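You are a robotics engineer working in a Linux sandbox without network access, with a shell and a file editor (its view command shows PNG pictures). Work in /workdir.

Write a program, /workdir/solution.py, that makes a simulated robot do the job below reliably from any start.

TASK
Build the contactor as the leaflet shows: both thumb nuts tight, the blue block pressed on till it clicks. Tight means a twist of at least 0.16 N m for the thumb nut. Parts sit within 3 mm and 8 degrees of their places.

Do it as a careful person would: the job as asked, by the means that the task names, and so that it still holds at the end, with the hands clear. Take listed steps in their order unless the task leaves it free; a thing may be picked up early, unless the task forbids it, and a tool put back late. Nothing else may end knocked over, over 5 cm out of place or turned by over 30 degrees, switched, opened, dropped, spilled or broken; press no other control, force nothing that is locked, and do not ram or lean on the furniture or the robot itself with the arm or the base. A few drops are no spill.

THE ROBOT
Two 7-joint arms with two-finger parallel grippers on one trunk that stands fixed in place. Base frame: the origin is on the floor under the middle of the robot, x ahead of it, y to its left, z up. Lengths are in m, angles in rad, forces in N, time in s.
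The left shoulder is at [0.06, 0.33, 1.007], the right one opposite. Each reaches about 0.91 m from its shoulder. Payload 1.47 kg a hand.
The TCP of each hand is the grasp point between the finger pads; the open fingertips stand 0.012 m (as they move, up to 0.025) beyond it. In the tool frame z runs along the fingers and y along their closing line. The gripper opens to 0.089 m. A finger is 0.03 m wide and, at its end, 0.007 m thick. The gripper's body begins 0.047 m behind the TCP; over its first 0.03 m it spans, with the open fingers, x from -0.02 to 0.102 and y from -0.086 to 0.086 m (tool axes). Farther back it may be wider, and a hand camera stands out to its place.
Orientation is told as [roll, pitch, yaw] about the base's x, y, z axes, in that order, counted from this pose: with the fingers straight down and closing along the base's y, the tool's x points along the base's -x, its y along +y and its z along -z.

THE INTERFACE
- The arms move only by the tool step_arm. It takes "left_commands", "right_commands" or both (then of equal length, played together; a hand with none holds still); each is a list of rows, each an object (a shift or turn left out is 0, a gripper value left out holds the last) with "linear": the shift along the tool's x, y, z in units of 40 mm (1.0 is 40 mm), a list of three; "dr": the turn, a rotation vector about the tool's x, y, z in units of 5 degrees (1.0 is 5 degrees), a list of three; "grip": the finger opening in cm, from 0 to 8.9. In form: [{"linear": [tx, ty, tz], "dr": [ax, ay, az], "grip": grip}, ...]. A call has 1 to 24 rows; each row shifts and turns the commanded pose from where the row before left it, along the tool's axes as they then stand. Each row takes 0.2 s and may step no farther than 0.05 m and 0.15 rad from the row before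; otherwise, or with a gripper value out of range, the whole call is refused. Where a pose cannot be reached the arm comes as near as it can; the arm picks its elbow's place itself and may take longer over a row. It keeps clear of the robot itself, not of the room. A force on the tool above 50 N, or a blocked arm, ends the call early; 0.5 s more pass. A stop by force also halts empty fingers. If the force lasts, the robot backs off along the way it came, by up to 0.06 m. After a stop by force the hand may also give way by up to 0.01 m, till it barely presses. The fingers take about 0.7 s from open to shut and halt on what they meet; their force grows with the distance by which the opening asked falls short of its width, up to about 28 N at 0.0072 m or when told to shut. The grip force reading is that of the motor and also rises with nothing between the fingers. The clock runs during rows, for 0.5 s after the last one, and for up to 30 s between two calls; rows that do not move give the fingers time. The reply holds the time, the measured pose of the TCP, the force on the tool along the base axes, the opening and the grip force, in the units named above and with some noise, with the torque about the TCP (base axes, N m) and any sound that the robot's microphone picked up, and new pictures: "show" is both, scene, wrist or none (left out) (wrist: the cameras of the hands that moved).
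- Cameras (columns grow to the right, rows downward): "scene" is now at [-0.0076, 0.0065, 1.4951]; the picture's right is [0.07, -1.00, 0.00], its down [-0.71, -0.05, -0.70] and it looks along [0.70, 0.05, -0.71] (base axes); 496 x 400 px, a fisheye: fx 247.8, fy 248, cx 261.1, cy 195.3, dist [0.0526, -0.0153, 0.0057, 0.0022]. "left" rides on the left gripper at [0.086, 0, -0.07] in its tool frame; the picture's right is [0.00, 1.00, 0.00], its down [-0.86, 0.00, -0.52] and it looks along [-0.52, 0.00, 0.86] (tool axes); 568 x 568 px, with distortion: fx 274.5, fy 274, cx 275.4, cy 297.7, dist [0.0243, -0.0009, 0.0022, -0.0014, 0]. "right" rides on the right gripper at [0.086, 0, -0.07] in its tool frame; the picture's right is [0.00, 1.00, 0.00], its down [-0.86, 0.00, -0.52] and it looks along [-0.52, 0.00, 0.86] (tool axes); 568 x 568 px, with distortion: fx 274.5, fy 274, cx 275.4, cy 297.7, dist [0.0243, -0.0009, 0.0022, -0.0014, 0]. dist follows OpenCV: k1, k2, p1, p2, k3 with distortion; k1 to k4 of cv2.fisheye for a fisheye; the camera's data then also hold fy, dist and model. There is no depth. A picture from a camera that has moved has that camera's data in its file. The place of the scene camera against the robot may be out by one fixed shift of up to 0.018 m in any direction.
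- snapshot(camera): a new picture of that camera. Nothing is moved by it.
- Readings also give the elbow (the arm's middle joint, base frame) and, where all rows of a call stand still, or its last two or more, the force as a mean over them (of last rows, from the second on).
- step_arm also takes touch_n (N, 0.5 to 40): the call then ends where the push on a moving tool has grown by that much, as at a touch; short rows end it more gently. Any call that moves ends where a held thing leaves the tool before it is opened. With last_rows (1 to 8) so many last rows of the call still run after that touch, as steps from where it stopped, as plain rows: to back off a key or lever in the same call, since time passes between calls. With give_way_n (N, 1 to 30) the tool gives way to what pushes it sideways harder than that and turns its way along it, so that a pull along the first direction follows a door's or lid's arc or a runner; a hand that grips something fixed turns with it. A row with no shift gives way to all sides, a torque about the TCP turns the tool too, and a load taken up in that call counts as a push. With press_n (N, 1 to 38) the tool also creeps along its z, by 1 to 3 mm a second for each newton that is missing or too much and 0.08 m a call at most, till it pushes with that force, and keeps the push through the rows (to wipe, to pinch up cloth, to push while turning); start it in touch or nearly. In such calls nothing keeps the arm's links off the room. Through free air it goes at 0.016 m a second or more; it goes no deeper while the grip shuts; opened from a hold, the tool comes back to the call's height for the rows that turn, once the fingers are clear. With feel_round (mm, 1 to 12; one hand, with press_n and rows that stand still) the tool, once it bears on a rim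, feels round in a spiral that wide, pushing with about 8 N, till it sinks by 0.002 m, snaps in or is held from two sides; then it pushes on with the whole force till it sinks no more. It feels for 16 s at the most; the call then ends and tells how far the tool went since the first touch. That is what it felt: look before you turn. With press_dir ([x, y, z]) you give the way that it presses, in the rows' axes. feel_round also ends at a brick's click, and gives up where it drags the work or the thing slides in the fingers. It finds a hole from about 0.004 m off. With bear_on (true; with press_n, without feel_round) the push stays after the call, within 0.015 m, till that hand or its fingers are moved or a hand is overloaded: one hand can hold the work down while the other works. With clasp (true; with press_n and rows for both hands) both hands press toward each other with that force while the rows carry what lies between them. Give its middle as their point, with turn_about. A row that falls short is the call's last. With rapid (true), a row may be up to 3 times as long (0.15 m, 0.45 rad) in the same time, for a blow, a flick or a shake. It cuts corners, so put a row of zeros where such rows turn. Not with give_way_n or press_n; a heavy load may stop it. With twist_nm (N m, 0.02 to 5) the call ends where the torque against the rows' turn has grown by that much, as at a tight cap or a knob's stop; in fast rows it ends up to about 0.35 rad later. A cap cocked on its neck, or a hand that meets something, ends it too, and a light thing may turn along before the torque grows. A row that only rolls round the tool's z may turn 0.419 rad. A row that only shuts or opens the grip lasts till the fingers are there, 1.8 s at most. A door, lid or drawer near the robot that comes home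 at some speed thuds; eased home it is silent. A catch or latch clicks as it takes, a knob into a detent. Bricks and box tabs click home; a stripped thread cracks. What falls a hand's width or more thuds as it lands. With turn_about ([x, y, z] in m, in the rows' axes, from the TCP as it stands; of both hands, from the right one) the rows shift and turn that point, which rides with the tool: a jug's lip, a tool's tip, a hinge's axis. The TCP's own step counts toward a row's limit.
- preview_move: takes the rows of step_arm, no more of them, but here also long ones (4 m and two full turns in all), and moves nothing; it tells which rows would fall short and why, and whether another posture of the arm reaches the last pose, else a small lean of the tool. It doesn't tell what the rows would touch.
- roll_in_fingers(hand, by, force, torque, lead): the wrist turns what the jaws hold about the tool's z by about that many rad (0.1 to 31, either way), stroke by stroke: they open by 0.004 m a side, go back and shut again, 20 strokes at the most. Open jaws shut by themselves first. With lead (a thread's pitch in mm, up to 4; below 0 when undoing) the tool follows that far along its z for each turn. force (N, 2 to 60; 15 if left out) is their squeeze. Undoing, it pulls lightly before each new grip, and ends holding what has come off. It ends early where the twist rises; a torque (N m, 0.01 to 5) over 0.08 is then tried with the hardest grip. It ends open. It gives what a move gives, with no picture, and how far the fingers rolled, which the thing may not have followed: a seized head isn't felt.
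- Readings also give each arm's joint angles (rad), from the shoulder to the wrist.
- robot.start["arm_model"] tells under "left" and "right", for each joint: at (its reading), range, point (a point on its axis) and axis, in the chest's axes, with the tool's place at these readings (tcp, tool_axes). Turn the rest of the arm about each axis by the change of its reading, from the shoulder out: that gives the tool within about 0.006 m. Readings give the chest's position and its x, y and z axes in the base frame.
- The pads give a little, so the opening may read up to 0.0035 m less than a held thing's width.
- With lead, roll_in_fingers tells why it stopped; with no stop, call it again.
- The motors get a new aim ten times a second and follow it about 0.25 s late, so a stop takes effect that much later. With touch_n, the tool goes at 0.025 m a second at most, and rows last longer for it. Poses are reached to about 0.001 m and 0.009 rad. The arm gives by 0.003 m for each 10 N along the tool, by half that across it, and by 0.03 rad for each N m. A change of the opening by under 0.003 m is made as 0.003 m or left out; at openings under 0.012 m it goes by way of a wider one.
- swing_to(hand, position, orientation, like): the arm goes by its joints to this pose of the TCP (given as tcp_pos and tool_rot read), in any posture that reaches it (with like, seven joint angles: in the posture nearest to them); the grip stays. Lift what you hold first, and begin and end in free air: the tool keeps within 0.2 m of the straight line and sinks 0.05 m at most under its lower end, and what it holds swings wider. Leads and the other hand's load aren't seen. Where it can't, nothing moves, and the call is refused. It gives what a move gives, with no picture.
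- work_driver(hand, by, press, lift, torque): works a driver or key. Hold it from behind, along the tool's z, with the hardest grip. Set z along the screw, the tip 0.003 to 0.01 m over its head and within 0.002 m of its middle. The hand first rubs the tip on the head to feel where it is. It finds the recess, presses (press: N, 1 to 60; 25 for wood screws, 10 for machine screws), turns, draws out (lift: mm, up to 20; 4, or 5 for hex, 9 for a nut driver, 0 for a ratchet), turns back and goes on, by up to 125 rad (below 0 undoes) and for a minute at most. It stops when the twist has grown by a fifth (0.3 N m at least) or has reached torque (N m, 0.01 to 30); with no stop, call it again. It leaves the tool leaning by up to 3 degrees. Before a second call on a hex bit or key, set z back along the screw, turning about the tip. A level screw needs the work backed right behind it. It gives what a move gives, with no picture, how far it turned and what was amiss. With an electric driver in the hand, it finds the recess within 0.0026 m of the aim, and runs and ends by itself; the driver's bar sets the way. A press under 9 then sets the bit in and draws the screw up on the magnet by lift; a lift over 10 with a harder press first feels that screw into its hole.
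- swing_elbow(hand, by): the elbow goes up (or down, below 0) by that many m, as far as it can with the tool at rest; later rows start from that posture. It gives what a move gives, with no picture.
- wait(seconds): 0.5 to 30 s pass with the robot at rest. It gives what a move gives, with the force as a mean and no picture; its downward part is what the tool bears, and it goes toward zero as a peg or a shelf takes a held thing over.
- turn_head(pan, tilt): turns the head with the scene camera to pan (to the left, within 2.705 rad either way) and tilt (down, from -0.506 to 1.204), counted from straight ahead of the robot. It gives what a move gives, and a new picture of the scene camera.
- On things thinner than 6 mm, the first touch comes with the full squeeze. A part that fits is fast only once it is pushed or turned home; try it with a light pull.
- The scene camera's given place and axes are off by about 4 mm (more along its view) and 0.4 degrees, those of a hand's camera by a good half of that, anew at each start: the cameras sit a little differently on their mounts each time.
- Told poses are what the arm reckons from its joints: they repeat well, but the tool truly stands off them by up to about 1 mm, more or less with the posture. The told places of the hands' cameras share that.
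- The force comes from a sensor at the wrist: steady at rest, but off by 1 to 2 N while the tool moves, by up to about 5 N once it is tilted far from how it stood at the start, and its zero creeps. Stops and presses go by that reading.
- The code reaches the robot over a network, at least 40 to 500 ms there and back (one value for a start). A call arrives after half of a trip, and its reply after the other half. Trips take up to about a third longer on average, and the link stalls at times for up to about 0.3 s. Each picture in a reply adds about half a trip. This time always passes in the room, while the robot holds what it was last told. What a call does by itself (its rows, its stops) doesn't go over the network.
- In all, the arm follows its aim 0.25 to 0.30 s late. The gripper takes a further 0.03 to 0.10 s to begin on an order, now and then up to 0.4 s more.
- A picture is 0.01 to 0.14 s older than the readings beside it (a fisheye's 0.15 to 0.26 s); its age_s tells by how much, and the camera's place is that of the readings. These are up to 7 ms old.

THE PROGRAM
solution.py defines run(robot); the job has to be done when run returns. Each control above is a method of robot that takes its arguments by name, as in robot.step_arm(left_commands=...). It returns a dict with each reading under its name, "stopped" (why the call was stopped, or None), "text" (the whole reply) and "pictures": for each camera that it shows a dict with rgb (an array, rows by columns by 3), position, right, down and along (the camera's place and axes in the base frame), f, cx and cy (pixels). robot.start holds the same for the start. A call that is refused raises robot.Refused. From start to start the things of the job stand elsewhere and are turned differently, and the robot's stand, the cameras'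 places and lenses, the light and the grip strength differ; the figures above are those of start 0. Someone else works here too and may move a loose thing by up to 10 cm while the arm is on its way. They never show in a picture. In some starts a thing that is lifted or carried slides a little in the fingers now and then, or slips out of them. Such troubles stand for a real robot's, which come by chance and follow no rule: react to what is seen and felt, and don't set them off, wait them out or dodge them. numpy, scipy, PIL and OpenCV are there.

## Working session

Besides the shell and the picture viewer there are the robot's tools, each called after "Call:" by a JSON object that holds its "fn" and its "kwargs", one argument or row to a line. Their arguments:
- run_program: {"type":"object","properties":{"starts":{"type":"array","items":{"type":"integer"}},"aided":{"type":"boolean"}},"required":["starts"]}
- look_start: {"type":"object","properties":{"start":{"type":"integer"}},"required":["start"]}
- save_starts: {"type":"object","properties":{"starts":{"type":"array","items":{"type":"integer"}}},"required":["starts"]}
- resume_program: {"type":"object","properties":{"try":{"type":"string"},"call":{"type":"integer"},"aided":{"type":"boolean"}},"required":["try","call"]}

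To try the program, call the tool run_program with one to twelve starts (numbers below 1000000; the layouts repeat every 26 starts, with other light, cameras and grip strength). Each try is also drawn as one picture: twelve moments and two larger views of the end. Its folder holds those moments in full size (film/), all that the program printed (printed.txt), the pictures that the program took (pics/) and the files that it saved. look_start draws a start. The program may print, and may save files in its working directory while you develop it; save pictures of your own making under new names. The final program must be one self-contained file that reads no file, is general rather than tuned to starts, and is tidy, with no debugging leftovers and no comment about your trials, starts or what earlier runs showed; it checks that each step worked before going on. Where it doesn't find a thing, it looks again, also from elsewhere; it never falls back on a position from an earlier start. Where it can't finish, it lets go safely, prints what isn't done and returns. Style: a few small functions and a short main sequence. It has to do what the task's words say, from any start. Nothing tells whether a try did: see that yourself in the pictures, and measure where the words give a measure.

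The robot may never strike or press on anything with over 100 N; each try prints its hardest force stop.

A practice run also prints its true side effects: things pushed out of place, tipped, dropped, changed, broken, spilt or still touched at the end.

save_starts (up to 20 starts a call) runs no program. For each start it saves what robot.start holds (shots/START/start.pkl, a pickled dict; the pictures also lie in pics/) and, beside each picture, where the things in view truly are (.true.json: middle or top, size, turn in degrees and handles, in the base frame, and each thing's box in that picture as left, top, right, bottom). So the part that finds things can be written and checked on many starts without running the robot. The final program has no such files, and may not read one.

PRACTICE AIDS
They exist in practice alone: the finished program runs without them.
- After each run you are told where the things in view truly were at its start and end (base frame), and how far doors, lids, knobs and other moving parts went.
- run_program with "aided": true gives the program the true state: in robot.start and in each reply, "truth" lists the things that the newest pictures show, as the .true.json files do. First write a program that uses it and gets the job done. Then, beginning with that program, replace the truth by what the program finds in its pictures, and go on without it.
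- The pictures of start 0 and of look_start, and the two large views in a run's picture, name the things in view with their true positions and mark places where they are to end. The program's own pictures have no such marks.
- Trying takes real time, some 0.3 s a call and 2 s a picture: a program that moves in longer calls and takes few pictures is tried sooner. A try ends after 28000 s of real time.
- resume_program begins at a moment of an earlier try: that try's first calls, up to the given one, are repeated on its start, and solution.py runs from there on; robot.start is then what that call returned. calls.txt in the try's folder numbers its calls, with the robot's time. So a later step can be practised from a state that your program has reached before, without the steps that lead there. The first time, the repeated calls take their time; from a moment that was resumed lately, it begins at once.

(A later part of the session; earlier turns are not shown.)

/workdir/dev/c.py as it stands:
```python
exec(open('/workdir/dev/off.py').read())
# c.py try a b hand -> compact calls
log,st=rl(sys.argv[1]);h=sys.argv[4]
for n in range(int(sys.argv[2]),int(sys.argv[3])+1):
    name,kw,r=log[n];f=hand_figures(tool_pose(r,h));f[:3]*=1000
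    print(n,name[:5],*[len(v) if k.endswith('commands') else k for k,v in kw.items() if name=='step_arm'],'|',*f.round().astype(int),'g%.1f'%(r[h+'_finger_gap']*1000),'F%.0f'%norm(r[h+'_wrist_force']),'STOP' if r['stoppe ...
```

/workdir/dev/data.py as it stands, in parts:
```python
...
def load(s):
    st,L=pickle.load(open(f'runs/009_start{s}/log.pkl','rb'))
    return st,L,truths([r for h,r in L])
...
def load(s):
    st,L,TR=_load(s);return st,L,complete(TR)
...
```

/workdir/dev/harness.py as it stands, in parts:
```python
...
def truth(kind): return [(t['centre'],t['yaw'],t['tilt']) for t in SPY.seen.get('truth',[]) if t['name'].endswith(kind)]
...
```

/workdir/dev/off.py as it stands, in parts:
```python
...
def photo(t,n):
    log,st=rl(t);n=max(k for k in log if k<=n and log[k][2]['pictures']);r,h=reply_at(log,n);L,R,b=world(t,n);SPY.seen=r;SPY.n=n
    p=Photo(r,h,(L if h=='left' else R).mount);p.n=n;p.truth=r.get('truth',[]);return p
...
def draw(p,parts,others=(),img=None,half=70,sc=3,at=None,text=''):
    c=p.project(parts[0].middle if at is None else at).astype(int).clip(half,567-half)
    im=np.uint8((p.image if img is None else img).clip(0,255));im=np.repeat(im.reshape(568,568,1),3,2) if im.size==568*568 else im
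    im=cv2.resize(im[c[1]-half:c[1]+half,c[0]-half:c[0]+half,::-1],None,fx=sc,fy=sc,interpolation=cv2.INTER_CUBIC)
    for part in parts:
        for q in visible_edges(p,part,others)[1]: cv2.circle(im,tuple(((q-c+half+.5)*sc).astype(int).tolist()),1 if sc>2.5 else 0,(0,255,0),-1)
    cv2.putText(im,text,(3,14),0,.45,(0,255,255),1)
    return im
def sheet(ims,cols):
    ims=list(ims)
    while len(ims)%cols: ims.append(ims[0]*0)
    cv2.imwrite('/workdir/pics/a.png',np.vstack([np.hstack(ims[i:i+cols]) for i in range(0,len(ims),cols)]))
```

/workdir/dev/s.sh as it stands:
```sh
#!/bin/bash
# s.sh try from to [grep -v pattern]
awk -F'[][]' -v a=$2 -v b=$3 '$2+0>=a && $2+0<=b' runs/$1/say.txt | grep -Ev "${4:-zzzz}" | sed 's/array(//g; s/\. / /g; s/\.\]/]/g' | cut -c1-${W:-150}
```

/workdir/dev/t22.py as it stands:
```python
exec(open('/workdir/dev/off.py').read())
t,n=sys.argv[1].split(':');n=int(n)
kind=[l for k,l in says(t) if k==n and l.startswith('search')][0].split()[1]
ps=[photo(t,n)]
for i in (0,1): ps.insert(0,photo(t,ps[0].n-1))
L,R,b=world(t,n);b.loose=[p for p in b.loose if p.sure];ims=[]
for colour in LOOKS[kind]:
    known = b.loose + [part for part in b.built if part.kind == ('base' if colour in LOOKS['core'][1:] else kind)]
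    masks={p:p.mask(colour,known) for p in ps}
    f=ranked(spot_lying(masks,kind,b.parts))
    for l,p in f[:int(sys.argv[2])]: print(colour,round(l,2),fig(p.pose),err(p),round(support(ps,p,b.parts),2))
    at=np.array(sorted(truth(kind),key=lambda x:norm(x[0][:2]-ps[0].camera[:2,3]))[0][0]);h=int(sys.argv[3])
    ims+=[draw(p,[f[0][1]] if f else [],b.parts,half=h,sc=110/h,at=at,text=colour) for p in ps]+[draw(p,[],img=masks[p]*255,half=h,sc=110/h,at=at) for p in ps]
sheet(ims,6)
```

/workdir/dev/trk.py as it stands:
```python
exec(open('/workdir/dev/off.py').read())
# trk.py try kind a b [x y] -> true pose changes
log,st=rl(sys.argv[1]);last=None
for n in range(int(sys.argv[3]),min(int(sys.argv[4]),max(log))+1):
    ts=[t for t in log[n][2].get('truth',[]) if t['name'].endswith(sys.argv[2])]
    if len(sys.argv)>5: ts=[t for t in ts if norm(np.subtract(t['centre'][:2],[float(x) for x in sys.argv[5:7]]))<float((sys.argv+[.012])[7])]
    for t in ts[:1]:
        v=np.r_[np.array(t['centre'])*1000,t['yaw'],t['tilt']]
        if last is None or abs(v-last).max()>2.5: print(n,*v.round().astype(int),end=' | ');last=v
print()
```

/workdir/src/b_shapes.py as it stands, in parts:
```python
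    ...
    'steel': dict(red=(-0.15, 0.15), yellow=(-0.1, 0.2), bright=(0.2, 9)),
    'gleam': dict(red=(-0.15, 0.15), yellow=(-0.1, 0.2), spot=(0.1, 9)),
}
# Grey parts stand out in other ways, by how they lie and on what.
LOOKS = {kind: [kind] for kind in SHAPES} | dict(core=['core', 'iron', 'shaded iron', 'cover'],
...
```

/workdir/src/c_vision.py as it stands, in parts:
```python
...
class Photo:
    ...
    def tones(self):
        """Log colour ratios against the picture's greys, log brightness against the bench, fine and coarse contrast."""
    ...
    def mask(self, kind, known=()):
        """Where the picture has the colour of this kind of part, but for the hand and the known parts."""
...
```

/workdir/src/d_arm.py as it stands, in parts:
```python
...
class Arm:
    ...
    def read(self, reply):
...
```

```bash
cd /workdir; python dev/c.py 030_start224 1300 1334 right | cut -c1-130; python dev/c.py 030_start224 1344 1348 right | cut -c1-130; python - <<'E'
import pickle
log,st=pickle.load(open('runs/030_start224/log.pkl','rb'))
for n in (1310,1312,1313,1338): print(n,log[n][0],list(log[n][1])[:1],log[n][2]['left_tcp_pos'],log[n][2]['left_tool_rot'],log[n][2]['left_joint angles'],log[n][2].get('fingers rolled'))
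log,st=pickle.load(open('runs/030_start222/log.pkl','rb'))
for n in (1216,1217,1254,1255,1292,1293): r=log[n][2];print(n,r['right_tcp_pos'],r['right_wrist_force'],r['stopped'])
E
```

```text
1300 step_ 5 touch_n | 520 -360 1010 0 15 0 g31.6 F2   
1301 step_ 2 | 520 -360 1010 0 15 0 g31.6 F2   
1302 step_ 1 show | 520 -360 1010 0 15 0 g31.6 F2   
1303 step_ 3 | 520 -360 1010 0 15 0 g31.6 F2   
1304 step_ 24 | 520 -360 1010 0 15 0 g31.6 F2   
1305 step_ 3 | 520 -360 1010 0 15 0 g31.6 F2   
1306 step_ 1 show | 520 -360 1010 0 15 0 g31.6 F2   
1307 step_ 7 touch_n | 520 -360 1010 0 15 0 g31.6 F1   
1308 step_ 1 show | 520 -360 1010 0 15 0 g31.6 F2   
1309 step_ 1 | 520 -360 1010 0 15 0 g31.6 F2   
1310 step_ 16 touch_n | 520 -360 1010 0 15 0 g31.6 F2   
1311 step_ 2 | 520 -360 1010 0 15 0 g31.6 F1   
1312 step_ 2 | 520 -360 1010 0 15 0 g31.6 F2   
1313 step_ 1 | 520 -360 1010 0 15 0 g31.6 F2   
1314 step_ 1 touch_n | 520 -360 1010 0 15 0 g31.6 F2   
1315 step_ 2 | 520 -360 1010 0 15 0 g31.6 F2   
1316 roll_ | 520 -360 1010 0 15 0 g31.6 F2   
1317 step_ 2 | 520 -360 1010 0 15 0 g31.6 F2   
1318 step_ 22 | 520 -360 1010 0 15 0 g31.6 F2  ['and out of reach, approached as far as the a'] 
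1319 step_ 18 touch_n | 520 -360 1010 0 15 0 g31.6 F2  ['and out of reach, approached as far as the a'] 
1320 step_ 2 | 520 -360 1010 0 15 0 g31.6 F2   
1321 roll_ | 520 -360 1010 0 15 0 g31.6 F2   
1322 step_ 2 | 520 -360 1010 0 15 0 g31.6 F1   
1323 step_ 21 | 520 -360 1010 0 15 0 g31.6 F2  ['and out of reach, approached as far as the a'] 
1324 step_ 18 touch_n | 520 -360 1010 0 15 0 g31.6 F2  ['and out of reach, approached as far as the a'] 
1325 step_ 2 | 520 -360 1010 0 15 0 g31.6 F2   
1326 roll_ | 520 -360 1010 0 15 0 g31.6 F1   
1327 step_ 2 | 520 -360 1010 0 15 0 g31.6 F2   
1328 step_ 21 | 520 -360 1010 0 15 0 g31.6 F1  ['and out of reach, approached as far as the a'] 
1329 step_ 18 touch_n | 520 -360 1010 0 15 0 g31.6 F1  ['and out of reach, approached as far as the a'] 
1330 step_ 2 | 520 -360 1010 0 15 0 g31.6 F1   
1331 roll_ | 520 -360 1010 0 15 0 g31.6 F1   
1332 step_ 2 | 520 -360 1010 0 15 0 g31.6 F1   
1333 step_ 21 | 520 -360 1010 0 15 0 g31.6 F1  ['and out of reach, approached as far as the a'] 
1334 step_ 18 touch_n | 520 -360 1010 0 15 0 g31.6 F1  ['and out of reach, approached as far as the a'] 
1344 swing | 520 -360 1010 0 15 0 g31.6 F2   
1345 step_ 10 | 552 8 928 0 15 0 g31.6 F2   
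1346 step_ 1 show | 551 8 929 0 15 0 g31.6 F1   
1347 step_ 3 | 552 106 929 0 15 0 g31.6 F2   
1348 step_ 1 show | 551 108 929 0 15 0 g31.6 F2   
1310 step_arm ['left_commands'] [0.6154, -0.0549, 0.886] [0.003, 0.002, 3.134] [0.478, 0.829, 0.222, 1.075, -0.171, 1.251, 0.677] None
1312 step_arm ['left_commands'] [0.6154, -0.0549, 0.8859] [0.004, 0.002, 3.126] [0.478, 0.831, 0.223, 1.075, -0.171, 1.251, 0.668] None
1313 step_arm ['left_commands'] [0.6154, -0.0549, 0.8859] [0.004, 0.002, 3.126] [0.478, 0.831, 0.223, 1.075, -0.171, 1.251, 0.668] None
1338 step_arm ['left_commands'] [0.6163, -0.0526, 0.8908] [-0.011, 0.005, -0.961] [0.068, 1.466, 1.827, 0.965, -1.62, 1.845, -3.063] None
1216 [0.6177, -0.0511, 0.8873] [-0.9, -0.6, -0.6] None
1217 [0.617, -0.0516, 0.8871] [-0.8, -0.9, -1.1] stopped in row 3 (right hand): the force on the tool changed by as much as was asked; the commanded pose now lies on the row's line, as far along as the tool got
1254 [0.618, -0.0499, 0.8862] [-1.7, -0.6, -1.9] None
1255 [0.6179, -0.0498, 0.8886] [-2.2, -1.3, -2.1] stopped in row 5 (right hand): the force on the tool changed by as much as was asked; the commanded pose now lies on the row's line, as far along as the tool got
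1292 [0.6176, -0.049, 0.8869] [-2.2, -1.4, -2.1] None
1293 [0.6173, -0.0492, 0.9022] [-2.1, -1.3, -2.5] None
```

```bash
cd /workdir; export OMP_NUM_THREADS=1 OPENBLAS_NUM_THREADS=1; python dev/trk.py 030_start222 nut 1326 1362 .65 -.21 .1 | cut -c1-700; W=118 dev/s.sh 030_start222 1456 1600 "peck|roll|locate|slid|carry|0 None|seated|=====" | head -24; echo; W=118 dev/s.sh 030_start220 1544 1664 "peck|roll|locate|slid|carry|0 None|seated|=====";  python dev/trk.py 030_start220 nut 1544 1580 .62 -.21 .15 | cut -c1-400; python dev/t22.py 030_start222:1352 2 25
```

```text
1326 618 -170 755 -131 180 | 1328 618 -170 798 -131 180 | 1329 650 -213 855 170 90 | 1330 650 -213 809 171 90 | 1331 650 -213 764 171 90 | 1332 654 -212 760 170 90 | 
[1467] search nut [0.6 -0.24] 0.39 [650.8 -217 760.3 -90.4 90 0 ] T[1.3 -2 -0.4] 0 90
[1485] search nut [0.6 -0.06] 0.39 [653 -202.7 760.5 101 90 0 ] T[0.3 -2.4 -0.6] 0 90
[1491] search nut [0.65 -0.21] 0.36 [652.8 -209.9 747.4 0 0 -142.5] T[-0.9 -2.2 5.6] -0 90
[1517] search nut [0.6 0.06] 0.24 [571.7 -118.1 750.9 4.6 90 0 ] T[36.3 192.6 110 ] 0 0
[1525] search nut [0.58 -0.12] 0.42 [650.4 -216.8 760.2 -78.4 90 0 ] T[0.2 -2.1 -0.2] 0 90
[1559] via [650 -210 763 0 0 108.4] [78.44 55 0 ] [78.44 -35 0 ]
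[1568] gripped 0.0232 0.0227 [87.12 55 -0.11]
[1582] search nut [0.65 -0.21] 0.63 [649.4 -207.9 747.5 0 0 3.1] T[-0.4 -2.1 0.5] -0 0
[1591] gripped 0.0239 0.024 [3.7 -0.23 0 ]

[1544] TROUBLE nut it did not come tight
[1568] search nut [0.61 -0.23] 0.66 [606.9 -231.1 747.7 0 0 -4.1] T[-0.9 1.1 0.3] 0 180
[1568] via [605.5 -263 770 90 0 -4.1] [85.9 55 0 ] [85.9 -35 0 ]
[1577] gripped 0.0241 0.0227 [85.69 55.29 0.11]
[1664] TROUBLE nut it was not found
1546 606 -231 889 91 180 | 1547 606 -231 841 91 180 | 1548 606 -231 792 91 180 | 1549 606 -230 755 91 180 | 1579 606 -231 797 91 180 | 1580 604 -271 807 -179 89 | 
spring 0.3 [ 653.9 -210.5  747.5    0.     0.   -62.7] T[-1.9 -1.5  5.5] -0 90 0.73
spring 0.3 [ 653.8 -210.5  747.3    0.     0.   -61.4] T[-1.8 -1.6  5.7] 0 90 0.71
```

View /workdir/pics/a.png

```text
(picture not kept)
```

```bash
cd /workdir; export OMP_NUM_THREADS=1 OPENBLAS_NUM_THREADS=1; grep "search nut" runs/030_start220/say.txt | awk -F'[][]' '$2>1580' | head -2 | cut -c1-60;  grep "search nut" runs/030_start22[45]/say.txt | grep " 90$" | cut -c10-150 | head -4; cat > dev/t25.py <<'E'
exec(open('/workdir/dev/off.py').read())
ims=[]
for a in sys.argv[1:]:
    t,n=a.split(':');p=photo(t,int(n))
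    at=np.array(min(truth('nut'),key=lambda x:norm(x[0][:2]-p.camera[:2,3])-(abs(x[2]-90)<9))[0])
    ims.append([draw(p,[],half=25,sc=3,at=at,text=a[9:])]+[draw(p,[],img=(cv2.GaussianBlur(p.tones[k],(0,0),s) if s else p.tones[k])*1000+100,half=25,sc=3,at=at) for k,s in(('yellow',0),('red',0))]+[draw(p,[],img=p.mask('tin')*255,half=25,sc=3,at=at)])
sheet(sum(map(list,zip(*ims)),[]),len(ims))
E
python - <<'E'
from dev.sub import sub
sub('b_shapes.py',"""spot=(0.1, 9)),
""","""spot=(0.1, 9)),
    'tin': dict(red=(-0.12, 0.1), yellow=(0.045, 0.25)),
""")
E
python dev/t25.py 030_start222:1348 030_start222:1352 030_start220:1587 030_start220:1591 025_start215:1095 022_start31:117 022_start100:117 030_start220:1568 030_start224:945 025_start216:1102
```

```text
[1590] search nut [0.61 -0.27] 0 None None
[1596] search nut [0.6 -0.24] 0 None None
start224/say.txt:[1166] search nut [0.64 -0.21] 0.44 [637.4 -205.4 759.9 107.5 90. 0. ] T[0.7 0.1 0.1] 0 90
start224/say.txt:[1239] search nut [0.8 -0.06] 0.59 [783.6 104.3 750.8 -150.5 90. 0. ] T[1.5 -0.8 1.2] 0 90
start224/say.txt:[1247] search nut [0.78 0.11] 0.63 [784.3 102.6 753.5 -152.5 90. 0. ] T[0.9 1.2 -1.5] -0 90
start224/say.txt:[1269] search nut [0.62 0.23] 0.64 [620.7 238.5 760.2 59. 90. 0. ] T[0.7 0.5 -0.2] 0 90Traceback (most recent call last):
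  File "/workdir/dev/t25.py", line 5, in <module>
    at=np.array(min(truth('nut'),key=lambda x:norm(x[0][:2]-p.camera[:2,3])-(abs(x[2]-90)<9))[0])
                ~~~^^^^^^^^^^^^^^^^^^^^^^^^^^^^^^^^^^^^^^^^^^^^^^^^^^^^^^^^^^^^^^^^^^^^^^^^^^
ValueError: min() iterable argument is empty
```

View /workdir/pics/a.png

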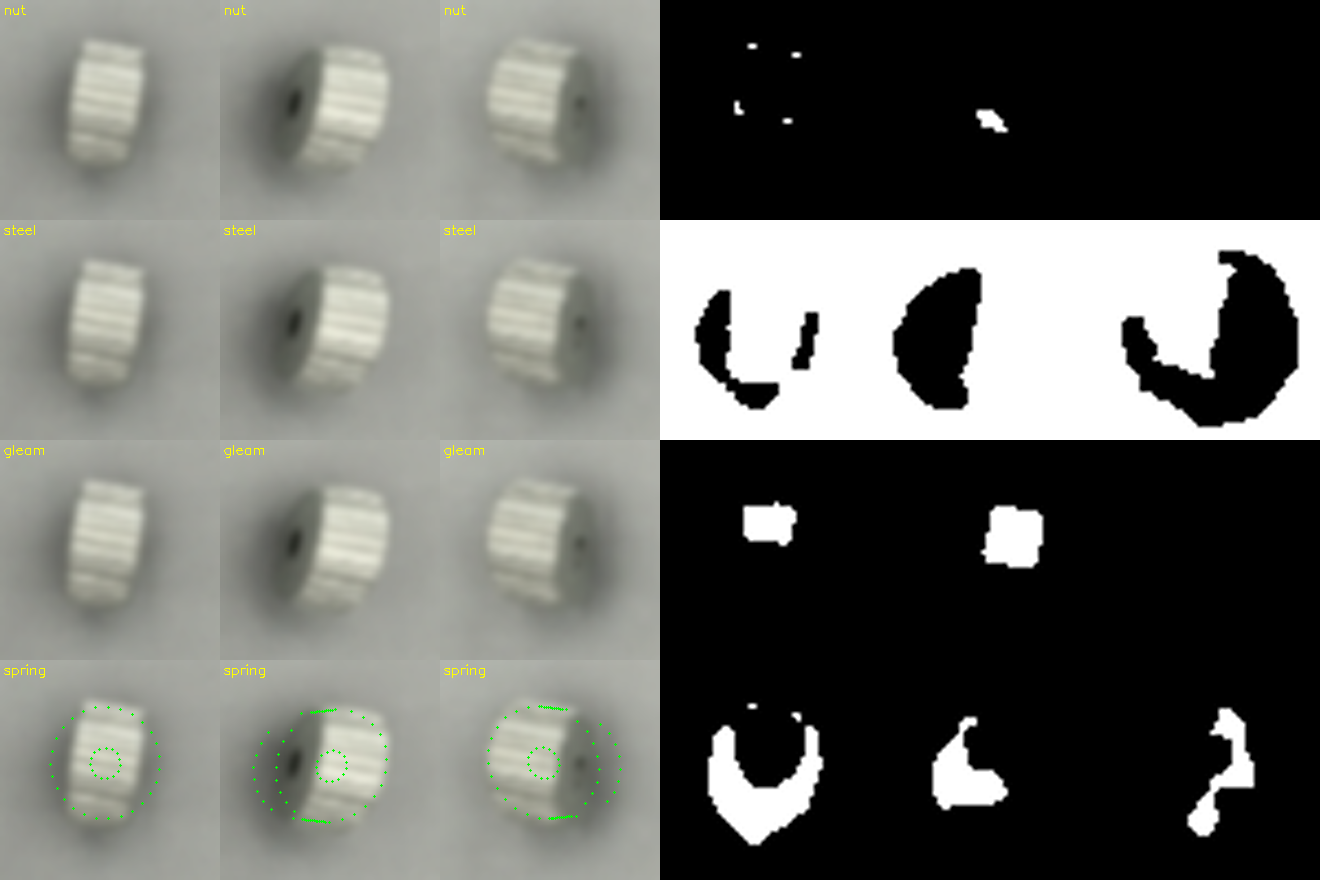

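```bash
cd /workdir; export OMP_NUM_THREADS=1 OPENBLAS_NUM_THREADS=1; rm pics/a.png; sed -i "s/^    at=np.array(min/    if not truth('nut'): continue\n    at=np.array(min/" dev/t25.py; python dev/t25.py 030_start222:1348 030_start222:1352 030_start220:1586 030_start220:1590 030_start220:1592 025_start215:1095 022_start31:113 022_start100:113 030_start220:1568 030_start224:1162 025_start216:1102
```

```text
(no output)
```

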